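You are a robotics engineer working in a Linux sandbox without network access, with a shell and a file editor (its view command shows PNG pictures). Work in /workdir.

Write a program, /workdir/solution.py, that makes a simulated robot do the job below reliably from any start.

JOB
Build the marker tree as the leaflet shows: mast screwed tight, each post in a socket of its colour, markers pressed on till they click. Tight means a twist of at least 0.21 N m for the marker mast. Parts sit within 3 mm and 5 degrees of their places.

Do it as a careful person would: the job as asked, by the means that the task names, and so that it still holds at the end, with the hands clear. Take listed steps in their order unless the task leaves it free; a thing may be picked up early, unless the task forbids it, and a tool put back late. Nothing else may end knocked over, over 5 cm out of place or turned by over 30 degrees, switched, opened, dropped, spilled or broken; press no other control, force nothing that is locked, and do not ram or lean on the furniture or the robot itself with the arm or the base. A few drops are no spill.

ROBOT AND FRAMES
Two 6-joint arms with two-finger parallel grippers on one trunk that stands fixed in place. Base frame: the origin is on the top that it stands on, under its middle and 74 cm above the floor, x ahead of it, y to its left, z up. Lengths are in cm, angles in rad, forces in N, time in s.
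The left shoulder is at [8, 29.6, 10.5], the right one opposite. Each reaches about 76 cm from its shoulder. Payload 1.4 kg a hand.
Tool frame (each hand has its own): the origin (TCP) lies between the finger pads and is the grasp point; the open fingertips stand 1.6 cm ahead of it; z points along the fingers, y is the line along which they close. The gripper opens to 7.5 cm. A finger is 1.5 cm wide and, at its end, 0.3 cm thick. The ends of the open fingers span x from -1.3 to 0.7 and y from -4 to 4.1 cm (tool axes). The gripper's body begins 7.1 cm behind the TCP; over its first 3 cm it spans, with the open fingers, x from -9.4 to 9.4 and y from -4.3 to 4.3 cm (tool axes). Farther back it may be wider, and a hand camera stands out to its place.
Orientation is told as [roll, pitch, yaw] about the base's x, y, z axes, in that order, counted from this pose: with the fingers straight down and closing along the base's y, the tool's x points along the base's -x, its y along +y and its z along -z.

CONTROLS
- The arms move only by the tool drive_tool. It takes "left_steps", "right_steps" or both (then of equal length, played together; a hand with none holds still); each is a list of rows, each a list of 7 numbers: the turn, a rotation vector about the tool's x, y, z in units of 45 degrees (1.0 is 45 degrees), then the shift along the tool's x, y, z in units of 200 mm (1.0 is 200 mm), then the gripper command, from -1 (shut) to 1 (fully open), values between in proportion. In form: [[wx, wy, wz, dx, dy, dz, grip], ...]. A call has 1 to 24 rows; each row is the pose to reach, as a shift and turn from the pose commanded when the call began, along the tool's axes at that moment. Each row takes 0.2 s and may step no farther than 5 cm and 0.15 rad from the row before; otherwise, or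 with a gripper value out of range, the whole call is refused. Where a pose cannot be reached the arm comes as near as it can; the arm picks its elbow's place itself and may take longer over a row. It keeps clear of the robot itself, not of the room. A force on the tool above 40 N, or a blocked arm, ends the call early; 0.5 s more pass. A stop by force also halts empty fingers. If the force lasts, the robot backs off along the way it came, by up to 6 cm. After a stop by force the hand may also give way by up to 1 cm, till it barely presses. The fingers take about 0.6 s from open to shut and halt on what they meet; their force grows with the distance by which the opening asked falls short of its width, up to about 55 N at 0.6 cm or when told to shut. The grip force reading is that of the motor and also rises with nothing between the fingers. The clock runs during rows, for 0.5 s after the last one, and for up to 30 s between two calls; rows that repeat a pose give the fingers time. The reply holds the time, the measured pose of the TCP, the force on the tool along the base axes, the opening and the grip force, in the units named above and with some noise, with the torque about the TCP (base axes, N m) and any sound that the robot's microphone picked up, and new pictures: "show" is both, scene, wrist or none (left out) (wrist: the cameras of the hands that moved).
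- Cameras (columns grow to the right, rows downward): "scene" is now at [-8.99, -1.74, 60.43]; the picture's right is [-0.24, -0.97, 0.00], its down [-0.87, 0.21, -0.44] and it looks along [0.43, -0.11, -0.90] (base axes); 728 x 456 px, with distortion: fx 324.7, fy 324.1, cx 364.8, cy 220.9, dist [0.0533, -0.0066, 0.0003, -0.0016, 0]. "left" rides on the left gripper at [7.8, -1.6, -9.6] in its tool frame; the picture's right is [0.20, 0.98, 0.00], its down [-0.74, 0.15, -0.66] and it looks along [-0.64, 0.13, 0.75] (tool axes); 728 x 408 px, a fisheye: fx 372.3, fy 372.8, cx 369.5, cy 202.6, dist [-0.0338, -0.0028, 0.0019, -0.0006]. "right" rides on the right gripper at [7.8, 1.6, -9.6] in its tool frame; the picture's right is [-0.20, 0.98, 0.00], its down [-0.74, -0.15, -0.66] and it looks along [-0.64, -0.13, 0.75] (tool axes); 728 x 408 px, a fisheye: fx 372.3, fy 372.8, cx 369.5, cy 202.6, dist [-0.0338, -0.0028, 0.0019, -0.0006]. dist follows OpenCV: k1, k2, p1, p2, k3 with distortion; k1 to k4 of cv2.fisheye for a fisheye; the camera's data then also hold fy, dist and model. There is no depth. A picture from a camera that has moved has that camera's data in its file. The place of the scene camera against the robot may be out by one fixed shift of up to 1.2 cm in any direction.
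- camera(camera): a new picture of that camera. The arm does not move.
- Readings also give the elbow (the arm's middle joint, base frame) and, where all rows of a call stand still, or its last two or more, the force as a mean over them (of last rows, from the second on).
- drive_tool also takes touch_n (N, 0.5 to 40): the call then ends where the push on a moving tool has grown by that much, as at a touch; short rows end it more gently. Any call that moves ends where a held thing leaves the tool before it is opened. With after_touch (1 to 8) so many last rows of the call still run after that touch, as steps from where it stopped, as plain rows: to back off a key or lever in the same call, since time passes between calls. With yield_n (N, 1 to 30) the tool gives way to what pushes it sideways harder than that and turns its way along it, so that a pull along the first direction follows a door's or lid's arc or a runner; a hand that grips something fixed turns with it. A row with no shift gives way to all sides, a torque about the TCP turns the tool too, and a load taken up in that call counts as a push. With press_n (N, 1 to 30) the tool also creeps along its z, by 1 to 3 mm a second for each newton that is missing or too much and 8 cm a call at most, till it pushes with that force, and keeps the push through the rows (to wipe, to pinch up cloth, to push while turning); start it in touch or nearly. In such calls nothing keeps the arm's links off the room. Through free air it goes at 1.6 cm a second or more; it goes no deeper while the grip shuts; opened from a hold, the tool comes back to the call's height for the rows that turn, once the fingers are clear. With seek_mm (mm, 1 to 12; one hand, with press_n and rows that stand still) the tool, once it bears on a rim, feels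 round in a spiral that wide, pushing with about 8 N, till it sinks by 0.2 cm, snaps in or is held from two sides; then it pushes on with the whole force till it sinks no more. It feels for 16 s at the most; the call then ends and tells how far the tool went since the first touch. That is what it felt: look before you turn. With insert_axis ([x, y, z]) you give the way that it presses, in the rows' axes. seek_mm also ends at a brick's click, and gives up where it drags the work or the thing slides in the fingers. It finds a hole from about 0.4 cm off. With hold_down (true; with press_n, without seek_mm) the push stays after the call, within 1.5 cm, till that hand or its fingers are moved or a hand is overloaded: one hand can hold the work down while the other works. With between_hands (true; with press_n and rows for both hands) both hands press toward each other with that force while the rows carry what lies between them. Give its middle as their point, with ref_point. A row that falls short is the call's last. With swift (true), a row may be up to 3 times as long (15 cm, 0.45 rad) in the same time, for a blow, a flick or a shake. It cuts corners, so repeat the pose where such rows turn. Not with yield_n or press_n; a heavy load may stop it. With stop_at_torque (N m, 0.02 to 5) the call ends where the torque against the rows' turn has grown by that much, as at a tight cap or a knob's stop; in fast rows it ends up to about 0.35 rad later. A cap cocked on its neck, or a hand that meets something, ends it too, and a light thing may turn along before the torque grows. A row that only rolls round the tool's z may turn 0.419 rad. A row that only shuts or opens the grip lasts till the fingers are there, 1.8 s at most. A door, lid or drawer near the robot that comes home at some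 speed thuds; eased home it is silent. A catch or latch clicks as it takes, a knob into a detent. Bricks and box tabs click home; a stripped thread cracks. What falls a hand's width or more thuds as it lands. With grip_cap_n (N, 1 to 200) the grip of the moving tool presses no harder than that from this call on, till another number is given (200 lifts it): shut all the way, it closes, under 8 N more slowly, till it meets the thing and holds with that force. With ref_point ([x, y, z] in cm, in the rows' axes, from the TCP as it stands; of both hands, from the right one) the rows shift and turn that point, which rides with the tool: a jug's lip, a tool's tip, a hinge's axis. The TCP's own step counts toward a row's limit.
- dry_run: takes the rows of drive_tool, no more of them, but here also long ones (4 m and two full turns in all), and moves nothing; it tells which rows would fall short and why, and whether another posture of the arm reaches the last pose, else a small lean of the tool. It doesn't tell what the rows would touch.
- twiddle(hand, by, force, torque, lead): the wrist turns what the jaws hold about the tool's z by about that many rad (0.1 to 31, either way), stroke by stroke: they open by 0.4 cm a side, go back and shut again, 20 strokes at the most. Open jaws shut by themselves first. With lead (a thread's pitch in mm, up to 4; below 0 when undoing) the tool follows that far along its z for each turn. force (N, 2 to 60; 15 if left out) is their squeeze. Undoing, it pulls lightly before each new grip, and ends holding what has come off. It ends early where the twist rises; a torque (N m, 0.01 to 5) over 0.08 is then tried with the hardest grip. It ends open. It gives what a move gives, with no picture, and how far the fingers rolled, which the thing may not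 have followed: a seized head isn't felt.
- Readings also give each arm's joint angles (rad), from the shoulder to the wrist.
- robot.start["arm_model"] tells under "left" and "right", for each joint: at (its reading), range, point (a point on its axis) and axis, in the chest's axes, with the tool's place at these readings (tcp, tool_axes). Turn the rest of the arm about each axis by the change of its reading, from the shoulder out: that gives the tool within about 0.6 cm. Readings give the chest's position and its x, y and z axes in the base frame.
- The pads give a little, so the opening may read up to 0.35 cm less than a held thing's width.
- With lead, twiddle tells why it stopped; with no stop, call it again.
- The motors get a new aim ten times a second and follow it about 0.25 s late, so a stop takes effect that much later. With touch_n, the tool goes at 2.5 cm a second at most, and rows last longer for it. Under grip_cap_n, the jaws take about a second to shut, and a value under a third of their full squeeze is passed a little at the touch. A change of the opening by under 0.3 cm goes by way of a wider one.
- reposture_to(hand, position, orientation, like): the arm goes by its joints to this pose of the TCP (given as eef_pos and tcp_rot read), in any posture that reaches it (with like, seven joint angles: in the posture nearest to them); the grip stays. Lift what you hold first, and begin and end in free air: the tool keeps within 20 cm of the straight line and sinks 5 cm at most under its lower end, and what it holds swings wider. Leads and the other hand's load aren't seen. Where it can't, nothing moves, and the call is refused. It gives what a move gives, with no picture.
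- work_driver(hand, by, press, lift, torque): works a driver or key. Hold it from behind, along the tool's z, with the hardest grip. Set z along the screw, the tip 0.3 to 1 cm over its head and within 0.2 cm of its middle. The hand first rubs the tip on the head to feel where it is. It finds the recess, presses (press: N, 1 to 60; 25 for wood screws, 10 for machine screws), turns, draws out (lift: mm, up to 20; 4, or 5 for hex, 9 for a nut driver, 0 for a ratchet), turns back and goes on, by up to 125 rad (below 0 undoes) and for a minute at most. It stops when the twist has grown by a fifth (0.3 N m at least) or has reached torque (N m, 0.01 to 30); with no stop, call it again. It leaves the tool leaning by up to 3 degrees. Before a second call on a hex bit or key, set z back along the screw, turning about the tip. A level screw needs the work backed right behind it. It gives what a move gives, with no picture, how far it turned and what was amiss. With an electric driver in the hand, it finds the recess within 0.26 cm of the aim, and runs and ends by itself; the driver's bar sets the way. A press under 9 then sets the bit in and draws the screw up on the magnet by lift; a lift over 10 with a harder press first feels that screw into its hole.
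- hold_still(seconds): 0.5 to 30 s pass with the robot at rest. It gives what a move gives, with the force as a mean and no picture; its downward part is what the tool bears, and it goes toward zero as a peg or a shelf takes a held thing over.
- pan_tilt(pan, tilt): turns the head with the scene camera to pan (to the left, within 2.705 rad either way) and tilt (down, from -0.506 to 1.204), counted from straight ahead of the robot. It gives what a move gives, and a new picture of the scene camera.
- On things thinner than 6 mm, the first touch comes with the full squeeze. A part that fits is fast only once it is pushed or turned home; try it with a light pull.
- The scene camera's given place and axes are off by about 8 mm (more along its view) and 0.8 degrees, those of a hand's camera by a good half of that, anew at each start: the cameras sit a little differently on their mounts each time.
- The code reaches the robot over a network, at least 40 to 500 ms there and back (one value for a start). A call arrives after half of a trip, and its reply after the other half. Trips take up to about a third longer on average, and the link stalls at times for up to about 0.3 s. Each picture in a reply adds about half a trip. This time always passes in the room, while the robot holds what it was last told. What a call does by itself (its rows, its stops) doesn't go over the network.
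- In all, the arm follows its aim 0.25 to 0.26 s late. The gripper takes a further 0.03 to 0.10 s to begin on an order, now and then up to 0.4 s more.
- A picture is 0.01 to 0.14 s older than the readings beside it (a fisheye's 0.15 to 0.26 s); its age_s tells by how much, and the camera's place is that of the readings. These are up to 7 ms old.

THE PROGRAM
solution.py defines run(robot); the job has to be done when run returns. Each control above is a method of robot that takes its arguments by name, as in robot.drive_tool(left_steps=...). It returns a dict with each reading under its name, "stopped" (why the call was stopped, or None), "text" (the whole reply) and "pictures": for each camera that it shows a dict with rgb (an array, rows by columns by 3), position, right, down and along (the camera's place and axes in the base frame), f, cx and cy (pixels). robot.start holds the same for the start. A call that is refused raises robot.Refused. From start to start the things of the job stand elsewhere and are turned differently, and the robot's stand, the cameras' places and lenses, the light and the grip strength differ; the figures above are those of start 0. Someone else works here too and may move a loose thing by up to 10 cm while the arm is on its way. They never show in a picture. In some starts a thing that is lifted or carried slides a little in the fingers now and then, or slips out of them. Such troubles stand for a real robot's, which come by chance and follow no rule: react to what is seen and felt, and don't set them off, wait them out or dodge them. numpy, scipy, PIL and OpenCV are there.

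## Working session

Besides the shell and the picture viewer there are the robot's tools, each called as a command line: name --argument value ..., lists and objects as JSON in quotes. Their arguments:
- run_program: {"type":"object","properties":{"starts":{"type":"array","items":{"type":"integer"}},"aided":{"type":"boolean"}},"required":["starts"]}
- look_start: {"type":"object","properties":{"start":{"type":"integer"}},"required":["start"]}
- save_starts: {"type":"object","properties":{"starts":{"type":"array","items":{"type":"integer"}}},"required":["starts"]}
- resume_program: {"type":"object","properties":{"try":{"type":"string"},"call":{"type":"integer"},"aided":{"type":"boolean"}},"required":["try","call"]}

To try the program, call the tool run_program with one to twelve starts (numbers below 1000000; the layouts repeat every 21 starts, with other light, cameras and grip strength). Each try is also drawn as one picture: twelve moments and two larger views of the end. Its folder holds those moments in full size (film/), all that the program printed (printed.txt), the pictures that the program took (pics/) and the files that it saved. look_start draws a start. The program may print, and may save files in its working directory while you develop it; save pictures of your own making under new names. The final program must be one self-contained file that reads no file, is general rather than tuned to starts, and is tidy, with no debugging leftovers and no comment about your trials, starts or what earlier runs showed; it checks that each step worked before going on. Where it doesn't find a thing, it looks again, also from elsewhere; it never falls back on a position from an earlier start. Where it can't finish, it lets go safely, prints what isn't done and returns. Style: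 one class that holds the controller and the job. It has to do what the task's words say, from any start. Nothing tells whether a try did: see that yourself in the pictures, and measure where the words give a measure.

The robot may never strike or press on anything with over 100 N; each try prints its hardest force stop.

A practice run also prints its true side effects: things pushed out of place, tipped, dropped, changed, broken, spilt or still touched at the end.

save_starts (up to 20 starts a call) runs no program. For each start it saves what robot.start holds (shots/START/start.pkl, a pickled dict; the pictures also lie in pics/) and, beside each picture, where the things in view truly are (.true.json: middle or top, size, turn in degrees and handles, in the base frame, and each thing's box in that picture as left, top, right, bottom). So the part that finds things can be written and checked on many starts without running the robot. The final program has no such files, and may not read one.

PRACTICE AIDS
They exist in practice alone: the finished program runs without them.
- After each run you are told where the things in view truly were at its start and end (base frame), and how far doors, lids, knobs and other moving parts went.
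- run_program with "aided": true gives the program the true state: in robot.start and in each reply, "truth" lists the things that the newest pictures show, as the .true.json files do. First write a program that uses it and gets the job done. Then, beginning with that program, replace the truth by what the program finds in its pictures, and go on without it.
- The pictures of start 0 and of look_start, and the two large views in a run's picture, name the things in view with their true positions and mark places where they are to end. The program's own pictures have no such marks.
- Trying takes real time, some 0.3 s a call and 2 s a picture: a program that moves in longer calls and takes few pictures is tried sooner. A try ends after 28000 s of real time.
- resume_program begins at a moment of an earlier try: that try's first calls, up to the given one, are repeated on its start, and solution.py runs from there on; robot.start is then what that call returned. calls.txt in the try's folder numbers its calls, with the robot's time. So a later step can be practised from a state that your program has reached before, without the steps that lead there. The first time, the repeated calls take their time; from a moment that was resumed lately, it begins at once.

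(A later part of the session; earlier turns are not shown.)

```bash
cd /workdir/dev; awk '/^\[13[0-9] /{f=1} /^\[16[6-9] /{exit} f' ../runs/027_start28/trace.txt | grep -v "travel\|pic " | sed 's/sd \[[^]]*\]//' | cut -c1-170
```

```text
[130 341s]       held [-0.21 -0.04  6.37] [-0.    0.03 -1.  ]   E[0.1 0.1 0. ] t0/2 
[130 341s]   carry righ
[132 350s]     -> True cpu 0.4
[132 350s]   insert righ
[133 350s]       held [-0.23 -0.04  6.37] [-0.    0.03 -1.  ] off [0.04 0.03 1.84] tilt 0.0   E[-0.1 -0.1 -0. ] t2/0 
[133 350s]     line_up righ 0.60
[134 355s]       slide {'shake': 0.008} miss [ 0.01 -0.06 -0.08] F [-0.5 -0.2 -0.2] w 0.67 off [-0.01 -0.07  0.52] tilt 0.2 
[135 355s]         held [-0.23 -0.05  6.36] [ 0.    0.03 -1.  ] off [ 0.04 -0.11  0.53] tilt 0.1   E[-0.1 -0.1 -0. ] t1/0 
[136 359s]       slide {'shake': 0.008} miss [ 0.06 -0.06 -0.17] F [-0.2 -0.9 -0.5] w 0.67 off [ 0.05 -0.08  0.43] tilt 0.2 
[137 362s]       slide {'shake': 0.008} miss [ 0.02 -0.02  0.02] F [-1.8  0.4 -0.9] w 0.67 off [ 0.03 -0.03  0.62] tilt 0.1 
[138 362s]         held [-0.13 -0.01  6.15] [ 0.03  0.02 -1.  ] off [-0.12  0.1   0.84] tilt 1.7  MOVED E[ 0.1 -0.1 -0.2] t2/2 
[139 367s]       slide {'shake': 0.008} miss [-0.08  0.08  0.01] F [0.4 0.1 0.1] w 0.67 off [-0.09  0.09  0.61] tilt 0.1 
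[140 370s]       slide {'shake': 0.008} miss [ 0.06 -0.05  0.03] F [-0.5 -0.4 -0.4] w 0.67 off [ 0.05 -0.04  0.63] tilt 0.1 
[141 370s]         held [-0.13 -0.01  6.14] [ 0.03  0.02 -1.  ] off [ 0.09 -0.05  0.65] tilt 0.1   E[ 0.2 -0.1 -0.2] t2/0 
[142 376s]     slide {'shake': 0.006} miss [-0.08  0.11  0.36] F [1.8 2.2 3.7] w 0.7 off [-0.12  0.16  0.32] tilt 0.6 
[143 380s]     slide {'push': 3, 'shake': 0.012} miss [-0.09  0.12  0.05] F [1.2 0.8 3.1] w 0.7 off [-0.13  0.16  0.31] tilt 0.6 
[144 381s]     slide {'push': 1.5} miss [-0.09  0.14  0.31] F [2.6 1.2 4.1] w 0.7 off [-0.13  0.18  0.31] tilt 0.6 
[145 382s]     slide {'push': 3} miss [-0.09  0.12  0.29] F [1.7 1.3 5.1] w 0.7 off [-0.11  0.16  0.29] tilt 0.5 
[146 382s]       held [-0.2  -0.04  6.14] [ 0.03  0.02 -1.  ] off [-0.14  0.15  0.29] tilt 0.2   E[ 0.1 -0.1 -0.3] t0/0 
[147 382s]       rim off [-0.09  0.08  0.23] tilt 0.1  E[ 0.1 -0.1 -0.2] t0/0 
[148 386s]     slide  miss [-0.2   0.01 -0.55] F [-2.4 -0.1 -5.6] w 0.7 off [-0.23  0.01  0.3 ] tilt 0.2 
[148 386s]     line_up righ 0.60
[149 390s]       slide {'shake': 0.008} miss [-0.13  0.06 -0.32] F [-1.5  0.3 -2.6] w 0.68 off [-0.2   0.02  0.28] tilt 0.7 
[150 393s]       slide {'shake': 0.008} miss [-0.12  0.06 -0.33] F [-0.5  3.2 -2.2] w 0.68 off [-0.15  0.04  0.27] tilt 0.4 
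[151 396s]       slide {'shake': 0.008} miss [-0.11  0.06 -0.32] F [-0.4  2.  -2. ] w 0.68 off [-0.16  0.03  0.28] tilt 0.5 
[152 400s]       slide {'shake': 0.008} miss [-0.09  0.03 -0.32] F [-1.3  1.5 -3.8] w 0.68 off [-0.16 -0.01  0.28] tilt 0.7 
[153 400s]         held [-0.32 -0.06  6.2 ] [ 0.04  0.02 -1.  ] off [-0.12  0.03  0.27] tilt 0.5   E[ 0.  -0.1 -0.3] t0/0 
[154 404s]       slide {'shake': 0.008} miss [-0.11  0.03 -0.32] F [ 0.   1.8 -5.6] w 0.68 off [-0.19  0.    0.28] tilt 0.7 
[155 408s]       slide {'shake': 0.008} miss [-0.1   0.03 -0.31] F [-2.5 -0.1 -6.2] w 0.68 off [-0.16  0.01  0.29] tilt 0.6 
[156 411s]       slide {'shake': 0.008} miss [-0.06  0.02 -0.31] F [ 0.3  3.2 -4.5] w 0.68 off [-0.1   0.02  0.29] tilt 0.4 
[157 415s]       slide {'shake': 0.008} miss [-0.06  0.01 -0.3 ] F [-3.4  0.5 -7.3] w 0.68 off [-0.1 -0.   0.3] tilt 0.4 
[158 415s]         held [-0.34 -0.05  6.19] [ 0.04  0.02 -1.  ] off [-0.1   0.03  0.3 ] tilt 0.3   E[ 0.  -0.  -0.3] t0/0 
[159 419s]       slide {'shake': 0.008} miss [-0.04 -0.01 -0.29] F [-0.9  1.6 -7. ] w 0.68 off [-0.08 -0.05  0.31] tilt 0.5 
[160 422s]       slide {'shake': 0.008} miss [-0.02 -0.01 -0.29] F [ 0.3  3.7 -6.3] w 0.68 off [-0.05 -0.04  0.31] tilt 0.4 
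[161 426s]       slide {'shake': 0.008} miss [-0.02 -0.03 -0.26] F [-1.3  2.7 -7.7] w 0.68 off [-0.06 -0.06  0.34] tilt 0.5 
[162 429s]       slide {'shake': 0.008} miss [-0.04 -0.03 -0.25] F [-2.1  0.8 -8.9] w 0.68 off [-0.09 -0.07  0.35] tilt 0.6 
[163 429s]         held [-0.34 -0.03  6.19] [ 0.04  0.01 -1.  ] off [-0.08  0.02  0.33] tilt 0.2   E[ 0.  -0.  -0.3] t0/0 
[164 434s]     slide {'shake': 0.006} miss [-0.03  0.04  0.36] F [-0.7  2.8 -4.8] w 0.68 off [0.   0.08 0.31] tilt 0.4 
[165 438s]     slide {'push': 3, 'shake': 0.012} miss [-0.02 -0.    0.06] F [-2.3  0.1 -5.3] w 0.68 off [0.01 0.01 0.31] tilt 0.2 
```

```bash
cd /workdir/dev; wc -l src/*.py; cat src/10_geometry.py src/20_models.py
```

```text
   279 src/10_geometry.py
   260 src/20_models.py
   350 src/30_core.py
   208 src/40_find.py
   219 src/50_move.py
   155 src/60_survey.py
   514 src/70_job.py
  1985 total
"""Builds the marker tree with two arms, their hand cameras and the scene camera.

Lengths are in cm, angles in rad, forces in N, and poses are 4x4 matrices. One Kalman filter holds
the errors of both arms, the mounts of the cameras and the poses of all parts, and is fed by fitting
the parts' outlines to the pictures. Grasps and paths are planned against that estimate.
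"""
from contextlib import suppress
from types import SimpleNamespace as Record

import cv2
import numpy as np
from scipy.linalg import block_diag
from scipy.spatial.distance import cdist
from scipy.spatial.transform import Rotation

AHEAD, LEFT, UP = np.eye(3)
DOWN = np.diag([-1.0, 1.0, -1.0, 1.0])


# ---------------------------------------------------------------- poses

def frame(position=(0, 0, 0), turn=(0, 0, 0)):
    """Pose (or poses) from a position and a rotation vector."""
    position, turn = np.broadcast_arrays(np.asarray(position, float), np.asarray(turn, float))
    pose = np.zeros(position.shape[:-1] + (4, 4))
    rotation = Rotation.from_rotvec(turn.reshape(-1, 3).copy()).as_matrix()
    pose[..., :3, :3] = rotation.reshape(pose.shape[:-2] + (3, 3))
    pose[..., :3, 3] = position
    pose[..., 3, 3] = 1
    return pose


def spin(angle, axis=UP):
    return frame(turn=np.multiply.outer(angle, axis))


def lift(height):
    return frame(np.multiply.outer(height, UP))


def twist(pose):
    """Position and rotation vector of a pose (or poses), side by side."""
    turn = Rotation.from_matrix(pose[..., :3, :3].reshape(-1, 3, 3)).as_rotvec()
    return np.concatenate([pose[..., :3, 3], turn.reshape(pose.shape[:-2] + (3,))], -1)


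def inverse(pose):
    return np.linalg.inv(pose)


def apply(pose, points):
    return points @ np.swapaxes(pose[..., :3, :3], -1, -2) + pose[..., None, :3, 3]


def adjoint(pose):
    """Carries a small motion from the axes of a pose into those of its parent."""
    rotation = pose[:3, :3]
    return np.block([[rotation, np.cross(pose[:3, 3], rotation.T).T], [np.zeros((3, 3)), rotation]])


def norm(vectors):
    return np.linalg.norm(vectors, axis=-1)


def unit(vectors):
    return vectors / (norm(vectors)[..., None] + 1e-12)


def swing(source, target):
    """The shortest rotation that takes one direction to another."""
    axis = np.cross(source, target)
    angle = np.arctan2(norm(axis), np.sum(source * target, -1))
    return frame(turn=unit(axis + [1e-9, 0, 0]) * angle[..., None])


def tilt(pose):
    return np.arccos(np.clip(pose[2, 2], -1, 1))


def ease(count):
    """Shares of a way that start and end gently."""
    return (1 - np.cos(np.pi * np.arange(1, count + 1) / count)) / 2


# ---------------------------------------------------------------- arms

JOINT_LOW = np.array([-2.583, -1.536, 0.035, -1.536, 0.035, -2.059])
JOINT_HIGH = np.array([3.019, 2.059, 3.054, 1.536, 3.107, 2.059])
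STIFFNESS = np.array([8000, 8000, 8000, 1000, 1000, 1000])  # N cm per rad
BACKLASH = np.array([0.0017, 0, 0, 0, 0.001, 0.0004])
SAG = np.array([0.007, -0.001, 0.015, 0.0105])
WRIST_TO_TCP = np.array([4.4, 0, 16.63])


def links(side, q):
    """Poses of the six links and of the tool; side is 1 for the right arm and -1 for the left."""
    origins = [(6, -30 * side, 10.5), (2, 0, 0), (0, 0, 26.4), (-6, 0, 24.5), (0, 0, 7.4), (0, 0, 0)]
    angles = q - [0, 0, 0, 0, np.pi / 2, 0]
    poses = [np.eye(4)]
    for joint, (origin, axis) in enumerate(zip(origins, joint_axes(side))):
        poses.append(poses[-1] @ frame(origin, angles[..., joint, None] * axis))
    return poses[1:] + [poses[-1] @ frame(WRIST_TO_TCP)]


def joint_axes(side):
    return np.array([(0, 0, side), (0, 1, 0), (0, 1, 0), (0, 1, 0), (side, 0, 0), (0, 0, side)], float)


def joint_twists(side, q):
    """How each joint moves space: columns of velocity at the origin and rate of turn."""
    poses = np.array(links(side, q)[:6])
    axes = np.einsum("jab,jb->ja", poses[:, :3, :3], joint_axes(side))
    return np.hstack([np.cross(poses[:, :3, 3], axes), axes]).T


def solve_arm(side, tool):
    """Joint angles for a tool pose (or poses); NaN where it is too far."""
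    wrist = tool[..., :3, 3] - tool[..., :3, :3] @ WRIST_TO_TCP - [6, -30 * side, 10.5]
    heading = np.arctan2(wrist[..., 1], wrist[..., 0])
    rest = spin(-heading) @ tool
    pitch = np.arctan2(rest[..., 0, 2], rest[..., 2, 2]) % (2 * np.pi)
    bend = -np.arcsin(np.clip(rest[..., 1, 2], -1, 1))
    roll = np.arctan2(rest[..., 1, 0], rest[..., 1, 1])
    out = np.hypot(wrist[..., 0], wrist[..., 1]) - 2 - 7.4 * np.sin(pitch)
    high = wrist[..., 2] - 7.4 * np.cos(pitch)
    upper, lower = 26.4, np.hypot(6, 24.5)
    cosine = (out ** 2 + high ** 2 - upper ** 2 - lower ** 2) / (2 * upper * lower)
    elbow = np.arccos(np.where(abs(cosine) < 1, cosine, np.nan))
    q2 = np.arctan2(out, high) - np.arctan2(lower * np.sin(elbow), upper + lower * cosine)
    q3 = elbow + np.arctan2(6, 24.5)
    return np.stack([side * heading, q2, q3, pitch - q2 - q3, np.pi / 2 + side * bend, side * roll], -1)


def error_terms(q):
    """Maps six joint offsets, four sags and six passing errors to the errors of the joints."""
    pitch = np.cumsum(q[..., 1:4], -1) - [0, 0.24, 0]
    load = np.concatenate([np.sin(pitch), np.cos(q[..., 4:5])], -1)
    same = np.broadcast_to(np.eye(6), q.shape[:-1] + (6, 6))
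    return np.concatenate([same, np.eye(6)[:, 1:5] * load[..., None, :], same], -1)


def joint_room(q):
    """Angle left to the nearest joint limit, stretched elbow or wrist over the shoulder."""
    pitch = np.cumsum(q[..., 1:4], -1)
    out = 2 + np.sin(pitch) @ [26.4, 24.5, 7.4] - 6 * np.cos(pitch[..., 1])
    room = np.minimum(q - JOINT_LOW, JOINT_HIGH - q).min(-1)
    room = np.minimum.reduce([room, (q[..., 2] - 0.45) / 2, (out - 7) / 20, 1.3 - abs(q[..., 4] - np.pi / 2)])
    return np.nan_to_num(room, nan=-1.0)


# ---------------------------------------------------------------- solids

def cylinder(material, radius, low, high, x=0.0, y=0.0):
    return Record(kind="cylinder", material=material, radius=radius, half=(high - low) / 2,
                  centre=np.array([x, y, (low + high) / 2]))


def ball(material, radius, centre):
    return Record(kind="ball", material=material, radius=radius, centre=np.array(centre, float))


def prism(material, bottom, top, pose=np.eye(4)):
    """Convex solid between two level rectangles, each given as x0, x1, y0, y1, z."""
    corners = np.array([[(x0, y0, z), (x1, y0, z), (x1, y1, z), (x0, y1, z)] for x0, x1, y0, y1, z in (bottom, top)])
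    low, high = apply(pose, corners)
    sides = unit(np.cross(np.roll(low, -1, 0) - low, high - low))
    normals = np.vstack([sides, -pose[:3, 2], pose[:3, 2]])
    return Record(kind="prism", material=material, low=low, high=high, normals=normals,
                  offsets=np.sum(normals * np.vstack([low, low[0], high[0]]), 1))


def box(material, x0, x1, y0, y1, low, high, pose=np.eye(4)):
    return prism(material, (x0, x1, y0, y1, low), (x0, x1, y0, y1, high), pose)


def chain(start, end, count):
    """A row of beads, each given as x, y, z, radius."""
    return np.linspace(start, end, count)


def beads_of(solid):
    """Spheres that roughly make up a solid."""
    if solid.kind == "ball":
        return np.r_[solid.centre, solid.radius][None]
    if solid.kind == "cylinder":
        reach = max(solid.half - solid.radius, 0) * UP
        count = 1 + int(np.ceil(2 * reach[2] / max(solid.radius, 0.6)))
        return chain(np.r_[solid.centre - reach, solid.radius], np.r_[solid.centre + reach, solid.radius], count)
    corners = np.stack([solid.low, solid.high])
    start, end = corners[:, [0, 3]].mean((0, 1)), corners[:, [1, 2]].mean((0, 1))
    radius = norm(solid.high[3] - solid.low[0]) / 2
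    return chain(np.r_[start, radius], np.r_[end, radius], 2 + int(norm(end - start) / 1.5))


def shape(*solids):
    beads = np.vstack([beads_of(solid) for solid in solids])
    centre = (beads[:, :3].min(0) + beads[:, :3].max(0)) / 2
    return Record(solids=solids, beads=beads, centre=centre,
                  radius=np.max(norm(beads[:, :3] - centre) + 1.42 * beads[:, 3]))


def underside(form, poses):
    """Height of a shape's lowest point at a pose (or poses)."""
    lows = []
    for solid in form.solids:
        if solid.kind == "prism":
            lows.append(apply(poses, np.vstack([solid.low, solid.high]))[..., 2].min(-1))
            continue
        steep = np.minimum(abs(poses[..., 2, 2]), 1)
        down = solid.radius if solid.kind == "ball" else solid.half * steep + solid.radius * np.sqrt(1 - steep ** 2)
        lows.append(poses[..., 2, :3] @ solid.centre + poses[..., 2, 3] - down)
    return np.min(lows, 0)


def distance(solid, points):
    """Distance of points from a solid, negative inside; a little short near a prism's edges."""
    if solid.kind == "prism":
        return (points @ solid.normals.T - solid.offsets).max(-1)
    points = points - solid.centre
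    if solid.kind == "ball":
        return norm(points) - solid.radius
    out, high = norm(points[..., :2]) - solid.radius, abs(points[..., 2]) - solid.half
    return np.hypot(np.maximum(out, 0), np.maximum(high, 0)) + np.minimum(np.maximum(out, high), 0)


def first_hit(solid, eye, rays):
    """How far each unit ray from eye goes before it meets a solid."""
    with np.errstate(all="ignore"):
        if solid.kind == "prism":
            slope = rays @ solid.normals.T
            cross = (solid.offsets - solid.normals @ eye) / slope
            near, far = np.where(slope < 0, cross, -np.inf).max(-1), np.where(slope >= 0, cross, np.inf).min(-1)
        else:
            eye, axes = eye - solid.centre, 3 if solid.kind == "ball" else 2
            a, b = np.sum(rays[..., :axes] ** 2, -1), rays[..., :axes] @ eye[:axes]
            root = np.sqrt(b * b - a * (eye[:axes] @ eye[:axes] - solid.radius ** 2))
            near, far = (-b - root) / a, (root - b) / a
            if solid.kind == "cylinder":
                middle, span = -eye[2] / rays[..., 2], solid.half / abs(rays[..., 2])
                near, far = np.maximum(near, middle - span), np.minimum(far, middle + span)
        return np.where((near > 0) & (near < far), near, np.inf)


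def outline(solid, eye, step):
    """Middles and vectors of short pieces of the edges that a solid may show to eye."""
    def split(length):
        count = int(np.clip(length / step, 8, 40))
        return (np.arange(count)[:, None] + 0.5) / count, count

    def segment(start, end):
        share, count = split(norm(end - start))
        return np.stack([start + share * (end - start), np.tile((end - start) / count, (count, 1))])

    def circle(centre, u, v):
        share, count = split(2 * np.pi * max(norm(u), 3 * step))
        cos, sin = np.cos(2 * np.pi * share), np.sin(2 * np.pi * share)
        return np.stack([centre + cos * u + sin * v, (cos * v - sin * u) * 2 * np.pi / count])

    if solid.kind == "prism":
        low, high = solid.low, solid.high
        ends = zip(np.vstack([low, high, low]), np.vstack([np.roll(low, 1, 0), np.roll(high, 1, 0), high]))
        return np.hstack([segment(start, end) for start, end in ends])
    sight, radius = eye - solid.centre, solid.radius
    across = unit(np.cross(sight + [1e-6, 0, 0], UP))
    if solid.kind == "ball":
        ratio = min(radius / norm(sight), 1)
        rim = radius * np.sqrt(1 - ratio ** 2)
        return circle(solid.centre + sight * ratio ** 2, rim * across, rim * np.cross(unit(sight), across))
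    toward, half = np.cross(UP, across), solid.half * UP
    pieces = [circle(solid.centre + half, radius * across, radius * toward)]
    if solid.half > 0.02:
        ratio = radius / max(norm(sight[:2]), radius)
        pieces.append(circle(solid.centre - half, radius * across, radius * toward))
        for side in (-1, 1):
            middle = solid.centre + radius * (ratio * toward + side * np.sqrt(1 - ratio ** 2) * across)
            pieces.append(segment(middle - half, middle + half))
    return np.hstack(pieces)


# ---------------------------------------------------------------- the things of the job

POST_LENGTH = {"red": 5.5, "yellow": 7.5, "blue": 9.7}
COLOURS = ["red", "blue", "yellow"] * 2  # round the spider and along the rack
ARM_ANGLES = np.arange(6) * np.pi / 3 + [0, 0.0375, -0.0322, 0.0525, -0.0375, 0.0307]
SOCKETS = np.c_[np.cos(ARM_ANGLES), np.sin(ARM_ANGLES)] * np.c_[[8.376, 5.993, 7.812, 6.626, 8.012, 5.781]]
CUPS = np.c_[(np.arange(6) - 2.5) * 4.9, np.zeros(6)]
MAST_LENGTH, PIN_LENGTH = 10.7, 0.72


def spider_shape():
    solids = [cylinder("black", 2.1, 0, 1.12), box("gap", -0.69, 0.69, -0.69, 0.69, 1.12, 1.125)]
    for colour, angle, socket in zip(COLOURS, ARM_ANGLES, SOCKETS):
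        solids += [box("black", 1.9, norm(socket) - 0.5, -0.58, 0.58, 0, 0.8, spin(angle)),
                   cylinder("black", 0.93, 0, 0.35, *socket), cylinder(colour, 0.93, 0.35, 1.81, *socket),
                   cylinder("hole", 0.4, 1.81, 1.815, *socket)]
    return shape(*solids)


def pin_solids(length):
    shoulder = length - PIN_LENGTH
    return cylinder("steel", 0.48, shoulder - 0.21, shoulder), cylinder("steel", 0.185, shoulder, length - 0.1)


def post_shape(colour):
    length = POST_LENGTH[colour]
    return shape(cylinder("steel", 0.38, 0.03, 1.42), cylinder(colour, 0.625, 1.42, 3.48), cylinder(colour, 0.52, 3.48, 3.6),
                 cylinder("black", 0.318, 3.6, length - PIN_LENGTH - 0.21), *pin_solids(length))


SHAPES = {
    "base": shape(box("steel", -3.46, 3.46, -3.46, 3.46, 0, 0.78), cylinder("steel", 1.6, 0.78, 2.3),
                  box("steel", -0.65, 0.65, -0.65, 0.65, 2.3, 3.1), cylinder("steel", 0.38, 3.1, 5.13),
                  *[cylinder("black", 0.31, 0.78, 0.8, x, y) for x in (-2.6, 2.6) for y in (-2.6, 2.6)]),
    "rack": shape(box("wood", -13.83, 13.94, -7.67, 1.67, 0, 0.585),
                  *[cylinder("wood", 0.99, 0.585, 2.04, x) for x, _ in CUPS],
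                  *[cylinder("plug", 0.15, 0.585, 1.2, x, -6) for x, _ in CUPS]),
    "block": shape(box("wood", -5, 5, -2, 2, 0, 0.585)),
    "leaflet": shape(prism("white", (-21, 21, -9.65, 9.65, 0), (-21, 21, 3.6, 3.9, 26.5))),
    "spider": spider_shape(),
    "collar": shape(cylinder("white", 1.495, 0, 0.87), cylinder("bore", 0.43, 0.87, 0.875),
                    cylinder("bore", 0.43, -0.005, 0)),
    "mast": shape(cylinder("green", 1.02, 0, 0.47), cylinder("green", 1.375, 0.47, 1.64),
                  cylinder("green", 0.755, 1.64, 2.39), cylinder("black", 0.356, 2.39, 9.8), *pin_solids(MAST_LENGTH)),
    **{colour + " post": post_shape(colour) for colour in POST_LENGTH},
    "small marker": shape(ball("grey", 0.954, (0, 0, 1.075)), cylinder("foot", 0.567, 0, 0.4)),
    "large marker": shape(ball("grey", 1.397, (0, 0, 1.556)), cylinder("foot", 0.6, 0, 0.4)),
}


def ring(radius, height, count=12):
    return spin(np.arange(count) * 2 * np.pi / count)[:, :3, 0] * radius + height * UP


def grid(xs, ys, zs):
    return np.stack(np.meshgrid(xs, ys, zs, indexing="ij"), -1).reshape(-1, 3).astype(float)


def border(x0, x1, y0, y1):
    return np.vstack([grid(np.linspace(x0, x1, 6), (y0, y1), 0), grid((x0, x1), np.linspace(y0, y1, 5)[1:-1], 0)])


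def coloured(places, heights):
    return {colour: np.array([(*place, z) for place, own in zip(places, COLOURS) if own == colour for z in heights])
            for colour in POST_LENGTH}


PROBES = {  # points of each thing by the hue that a picture shows there; a search starts from the first hue
    "base": {"pale": grid((-3, -1.5, 0, 1.5, 3), (-3, -1.5, 0, 1.5, 3), 0.78), "table": border(-4.6, 4.6, -4.6, 4.6)},
    "rack": {**coloured(CUPS, (3.0, 3.8)), "wood": grid(np.linspace(-13, 13, 9), (-7, -5, -3), 0.585)},
    "block": {"wood": grid((-4.4, -2, 0, 2, 4.4), (-1.4, 0, 1.4), 0.585), "table": border(-6, 6, -3, 3)},
    "leaflet": {"pale": np.array([(x, 0.506 * z - 9.65, z) for x in np.linspace(-20, 20, 11) for z in (0.7, 2, 6, 14)]),
                "table": np.vstack([grid(np.linspace(-22, 22, 12), (-11, -13), 0), grid((-22.5, 22.5), (-10, -9), 0)])},
    "spider": {**coloured(SOCKETS, (1.0, 1.6)), "black": np.c_[np.vstack([SOCKETS * 0.4, SOCKETS * 0.6]), np.full(12, 0.6)]},
    "collar": {"pale": ring(1.05, 0.8), "ground": ring(2.3, 0.4)},
    "mast": {"green": ring(0.9, 1.1), "black": grid(0, 0, np.linspace(4, 9, 6))},
    **{colour + " post": {colour: grid(0, 0, (1.9, 2.3, 2.7, 3.1)), "not table": grid(0, 0, np.linspace(0.4, length - 0.8, 9))}
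       for colour, length in POST_LENGTH.items()},
    "small marker": {"pale": np.vstack([ring(0.45, 1.3, 6), ring(0, 1.1, 1)]), "ground": ring(1.75, 1.075)},
    "large marker": {"pale": np.vstack([ring(0.95, 1.8, 8), ring(0, 1.6, 1)]), "ground": ring(2.4, 1.556)},
}
LYING = {"mast": frame((0, 0, 1.5), (0, np.radians(96), 0)),
         **{colour + " post": frame((0, 0, 0.63), (0, np.radians(90.5), 0)) for colour in POST_LENGTH}}
MARKER_RESTS = np.array([np.eye(4)] + [spin(heading) @ spin(slant, LEFT) for slant in np.radians(np.arange(68, 180, 12))
                                       for heading in np.arange(0, 2 * np.pi, 0.22 / np.sin(slant))])

# How each part is held and mounted: its width between the pads, the opening with which the fingers come,
# the height on its axis at which it is held, the lowest height that a fingertip may reach, how far it
# slides onto its seat, the push that seats it, and the slants at which it may be put down, the best first.
HANDLING = {
    "spider": Record(width=1.16, opening=2.7, height=0.5, lowest=0.15, travel=2.75, push=6, rests=[0]),
    "collar": Record(width=2.99, opening=4.5, height=0.55, lowest=0.17, travel=1.6, push=4, rests=[0]),
    "mast": Record(width=0.71, opening=3.2, height=6.2, lowest=2.7, travel=0.25, push=3, rests=[0, 1.675]),
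    "hub": Record(width=2.75, opening=4.5, height=1.1, lowest=0.25),
    **{colour + " post": Record(width=1.23, opening=2.8, height=3.15, lowest=1.85, travel=1.33, push=12, rests=[1.58, 0])
       for colour in POST_LENGTH},
    **{size + " marker": Record(width=2 * radius, opening=2 * radius + 1.5, height=height, lowest=0.25,
                                travel=PIN_LENGTH, push=8, rests=[0, 0.15, 1.25, 1.5, 1.8])
       for size, radius, height in (("small", 0.954, 1.075), ("large", 1.397, 1.556))},
}
SPIDER_LEVEL, COLLAR_LEVEL, THREAD_START, MAST_LEVEL, SOCKET_DEPTH = 2.42, 3.55, 4.95, 4.42, 0.48
THREAD_TURNS = 26  # rad from the thread's start until the mast is snug
TIGHT, TIGHTENING = 0.21, 0.42  # N m: what the job asks, and the reading that leaves room for the joints' friction
HOVER = 4.5
TRIES, INSERT_TRIES = 12, 3
LEANS = np.radians([-25, -12, 0, 12, 22, 30, 37, 44])
YAWS = np.radians(np.arange(0, 360, 15))

# ---------------------------------------------------------------- the robot's own shape

FINGER_TIP = 1.55
FINGER_SECTIONS = np.array([  # z, from x, to x, inner y, outer y beyond half the opening
    (1.46, -0.53, 0.64, 0.0, 0.28), (-1.21, -2.89, 0.64, 0.07, 0.757), (-5.5, -6.15, 0.67, 0.34, 2.52)])
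COLUMN = shape(cylinder("robot", 5.2, 0, 1.6), cylinder("robot", 3.8, 0, 9),
               prism("robot", (-2.5, 2.5, -2.5, 2.5, 6), (-18, -13, -2.5, 2.5, 54)))
FOOT = shape(box("black", -3.55, 3.55, -10.05, 10.05, 0, 0.1), cylinder("robot", 4.1, 0, 6))
SHUNNED = [*COLUMN.solids, ball("robot", 8, (-11, 0, 59)),
           *(box("robot", 2.4, 9.6, y - 10.2, y + 10.2, 0, 6.7) for y in (-30, 30))]


def finger_shape(width):
    solids = []
    for side in (-1, 1):
        cuts = [(x0, x1, *sorted(side * (width / 2 + np.array(ys))), z) for z, x0, x1, *ys in FINGER_SECTIONS]
        solids += [prism("black", cuts[1], cuts[0]), prism("black", cuts[2], cuts[1])]
    reach = max(width / 2 + 2.7, 4.3)
    return shape(*solids, box("robot", -9.4, 0.7, -reach, reach, -9, -5.6))


def finger_beads(width):
    rows = [chain((-0.53, width / 2 + 0.14, FINGER_TIP - 0.02, 0.02), (0.64, width / 2 + 0.14, FINGER_TIP - 0.02, 0.02), 2)]
    for z in (1.25, 0.65, 0, -0.7, -1.5, -2.5, -3.6, -4.9):
        x0, x1, inner, outer = (np.interp(-z, -FINGER_SECTIONS[:, 0], c) for c in FINGER_SECTIONS[:, 1:].T)
        y, radius = (width + inner + outer) / 2, (outer - inner) / 2 + 0.06
        rows.append(chain((x0 + radius, y, z, radius), (x1 - radius, y, z, radius), 3 if z > 0.3 else 5))
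    return np.vstack(rows + [row * [1, -1, 1, 1] for row in rows])


def hand_beads(side, width):
    """The gripper's body and camera, in the tool's axes."""
    reach = max(width / 2 + 2.7, 4.3) - 1.5
    rail = [chain((x, -reach, -7.4, 1.8), (x, reach, -7.4, 1.8), 5) for x in (-0.9, -3.4, -5.9, -8.3)]
    return np.vstack(rail + [chain((-4.4, 0, -10, 3.4), (-4.4, 0, -16.6, 3.6), 4),
                             chain((0, 0, -10.5, 1.5), (5.5, 1.1 * side, -11, 1.5), 4),
                             [(8.6, 1.8 * side, -10.5, 2.4)]])


LINK_BEADS = {  # by link, in its own axes
    0: np.array([(1, 0, -1, 6.2)]),
    1: np.vstack([chain((0, 0, 5, 4.3), (0, 0, 22, 4.3), 5), [(0, 0, 26.4, 5.2)]]),
    2: np.vstack([chain((-4, 0, 3, 5), (-6, 0, 20, 3.8), 6), [(-6, 0, 24.5, 4.3), (-6, 0, -1.5, 4.5)]]),
    3: np.array([(0, 0, 4, 3.8), (-4.2, 0, 7.4, 3.4), (-6.8, 0, 7.2, 3.4), (-4.5, 0, 3, 3.2)]),
}

# ---------------------------------------------------------------- pictures

MATERIALS = {  # colours once the table is balanced to its own; None for what has no sure colour
    "table": (88, 113, 132), "red": (135, 42, 38), "yellow": (165, 140, 38), "blue": (46, 68, 130),
    "green": (48, 95, 54), "black": (48, 48, 48), "wood": (163, 140, 100), "steel": (132, 132, 132),
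    "grey": (132, 132, 132), "white": (180, 180, 178), "hole": (15, 15, 15), "bore": (50, 70, 90),
    "shaded": (60, 60, 60), "gap": None, "plug": None, "robot": None, "foot": None}
MATERIAL_INDEX = {name: index for index, name in enumerate(MATERIALS)}
IN_HAND = {"grey": "shaded", "foot": "black"}  # what a marker's materials look like when it is held


def contrast(first, second):
    """Colour direction of an edge between two materials, with little weight on their shading."""
    if MATERIALS[first] is None or MATERIALS[second] is None:
        return np.zeros(3)
    change = np.subtract(MATERIALS[second], MATERIALS[first], dtype=float)
    hue = change - change.mean()
    if norm(hue) > 25:
        pale = {first, second} & {"steel", "grey", "white", "shaded"} and "bore" not in (first, second)
        change = hue + change.mean() * (0 if pale else 0.35)
    return unit(change) * (norm(change) > 25)


CONTRAST = np.array([[contrast(first, second) for second in MATERIALS] for first in MATERIALS])


def project(lens, points):
    """Pixels of points in the camera's axes."""
    k = lens.dist
    if lens.fisheye:
        out = norm(points[..., :2]) + 1e-12
        angle = np.arctan2(out, points[..., 2])
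        flat = points[..., :2] * (angle * np.polyval([k[3], k[2], k[1], k[0], 1], angle ** 2) / out)[..., None]
    else:
        x, y = np.moveaxis(points[..., :2] / np.maximum(points[..., 2:], 0.3 * norm(points)[..., None]), -1, 0)
        r2 = x * x + y * y
        gain = np.polyval([k[4], k[1], k[0], 1], r2)
        flat = np.stack([x * gain + 2 * k[2] * x * y + k[3] * (r2 + 2 * x * x),
                         y * gain + 2 * k[3] * x * y + k[2] * (r2 + 2 * y * y)], -1)
    return flat * lens.focal + lens.centre


def unproject(lens, pixels):
    """Unit rays of pixels in the camera's axes."""
    flat = ((np.asarray(pixels, float) - lens.centre) / lens.focal).reshape(-1, 1, 2)
    undistort = cv2.fisheye.undistortPoints if lens.fisheye else cv2.undistortPoints
    flat = undistort(flat, np.eye(3), lens.dist).reshape(-1, 2)
    return unit(np.c_[flat, np.ones(len(flat))])


def in_picture(lens, points, border=6):
    pixels = project(lens, points)
    inside = np.all((pixels > border) & (pixels < lens.size - 1 - border), -1)
    return inside & (unit(points)[..., 2] > 0.5)


def pixel_values(image, pixels):
    """Values at the nearest pixels."""
    height, width = image.shape[:2]
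    column, row = np.moveaxis(np.clip(pixels + 0.5, 0, [width - 1, height - 1]).astype(int), -1, 0)
    return image.reshape(height * width, *image.shape[2:])[row * width + column]


def balanced(rgb):
    """The picture with its colours scaled so that the table has its usual one."""
    pixels = rgb.reshape(-1, 3)[::7].astype(np.float32)
    red, green, blue = pixels.T
    table = pixels[(blue > 1.22 * red) & (green > 1.08 * red) & (blue > 1.05 * green) & (blue > 50)]
    gain = MATERIALS["table"] / np.median(table, 0) if len(table) > 500 else np.ones(3)
    return rgb * gain.astype(np.float32)


def hues(image):
    """Masks of the hues by which things are looked for."""
    red, green, blue = cv2.split(cv2.GaussianBlur(image, (0, 0), 0.6))
    total = red + green + blue + 15
    warm, leafy = (red - blue) / total, (green - (red + blue) / 2) / total
    bluish = (abs(warm + 0.125) < 0.055) & (abs(leafy - 0.005) < 0.025) & (total > 150)
    sums = cv2.blur(np.dstack([total * bluish, bluish]).astype(np.float32), (41, 41))
    light = total * (sums[..., 1] + 0.01) / (sums[..., 0] + 0.01 * sum(MATERIALS["table"]))
    masks = {"red": (leafy < -0.06) & (warm > 0.15), "yellow": (leafy > 0.06) & (warm > 0.15),
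             "blue": (leafy < -0.02) & (warm < -0.1), "green": (leafy > 0.11) & (warm < 0.1),
             "wood": (abs(warm - 0.17) < 0.09) & (abs(leafy - 0.03) < 0.03),
             "pale": (abs(warm) < 0.065) & (abs(leafy) < 0.03) & (light > 0.82),
             "black": (light < 0.75) & (abs(leafy) < 0.06), "table": bluish & (light > 0.6)}
    return {**masks, "not table": ~masks["table"], "ground": masks["table"] | masks["wood"]}


def nearest_edges(image, pixels, normals, contrasts, reach):
    """Offset along each normal to the best edge of the expected contrast, and its strength from 0 to 1."""
    offsets = np.arange(-reach - 1.5, reach + 1.51, 0.5)
    line = pixels[:, None] + offsets[:, None] * normals[:, None]
    along = normals[:, None, ::-1] * [-0.7, 0.7]
    colours = sum(cv2.remap(image, (line + side * along).astype(np.float32), None, cv2.INTER_CUBIC,
                            borderMode=cv2.BORDER_REPLICATE) for side in (-1, 0, 1)) / 3
    profile = np.einsum("noc,nc->no", colours, contrasts)
    rise = profile[:, 4:] - profile[:, :-4]
    before, here, after, offsets = rise[:, :-2], rise[:, 1:-1], rise[:, 2:], offsets[3:-3]
    score = np.where((here >= before) & (here > after), here, 0) * np.exp(-(offsets / (reach + 0.7)) ** 2)
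    best = np.arange(len(score)), score.argmax(1)
    bend = np.minimum(before[best] - 2 * here[best] + after[best], -1e-6)
    found = (score[best] > 0) & (here[best] > 7)
    offset = offsets[best[1]] + 0.25 * (before[best] - after[best]) / bend
    return np.where(found, offset, 0), np.where(found, np.minimum(here[best] / 25, 1), 0)
```

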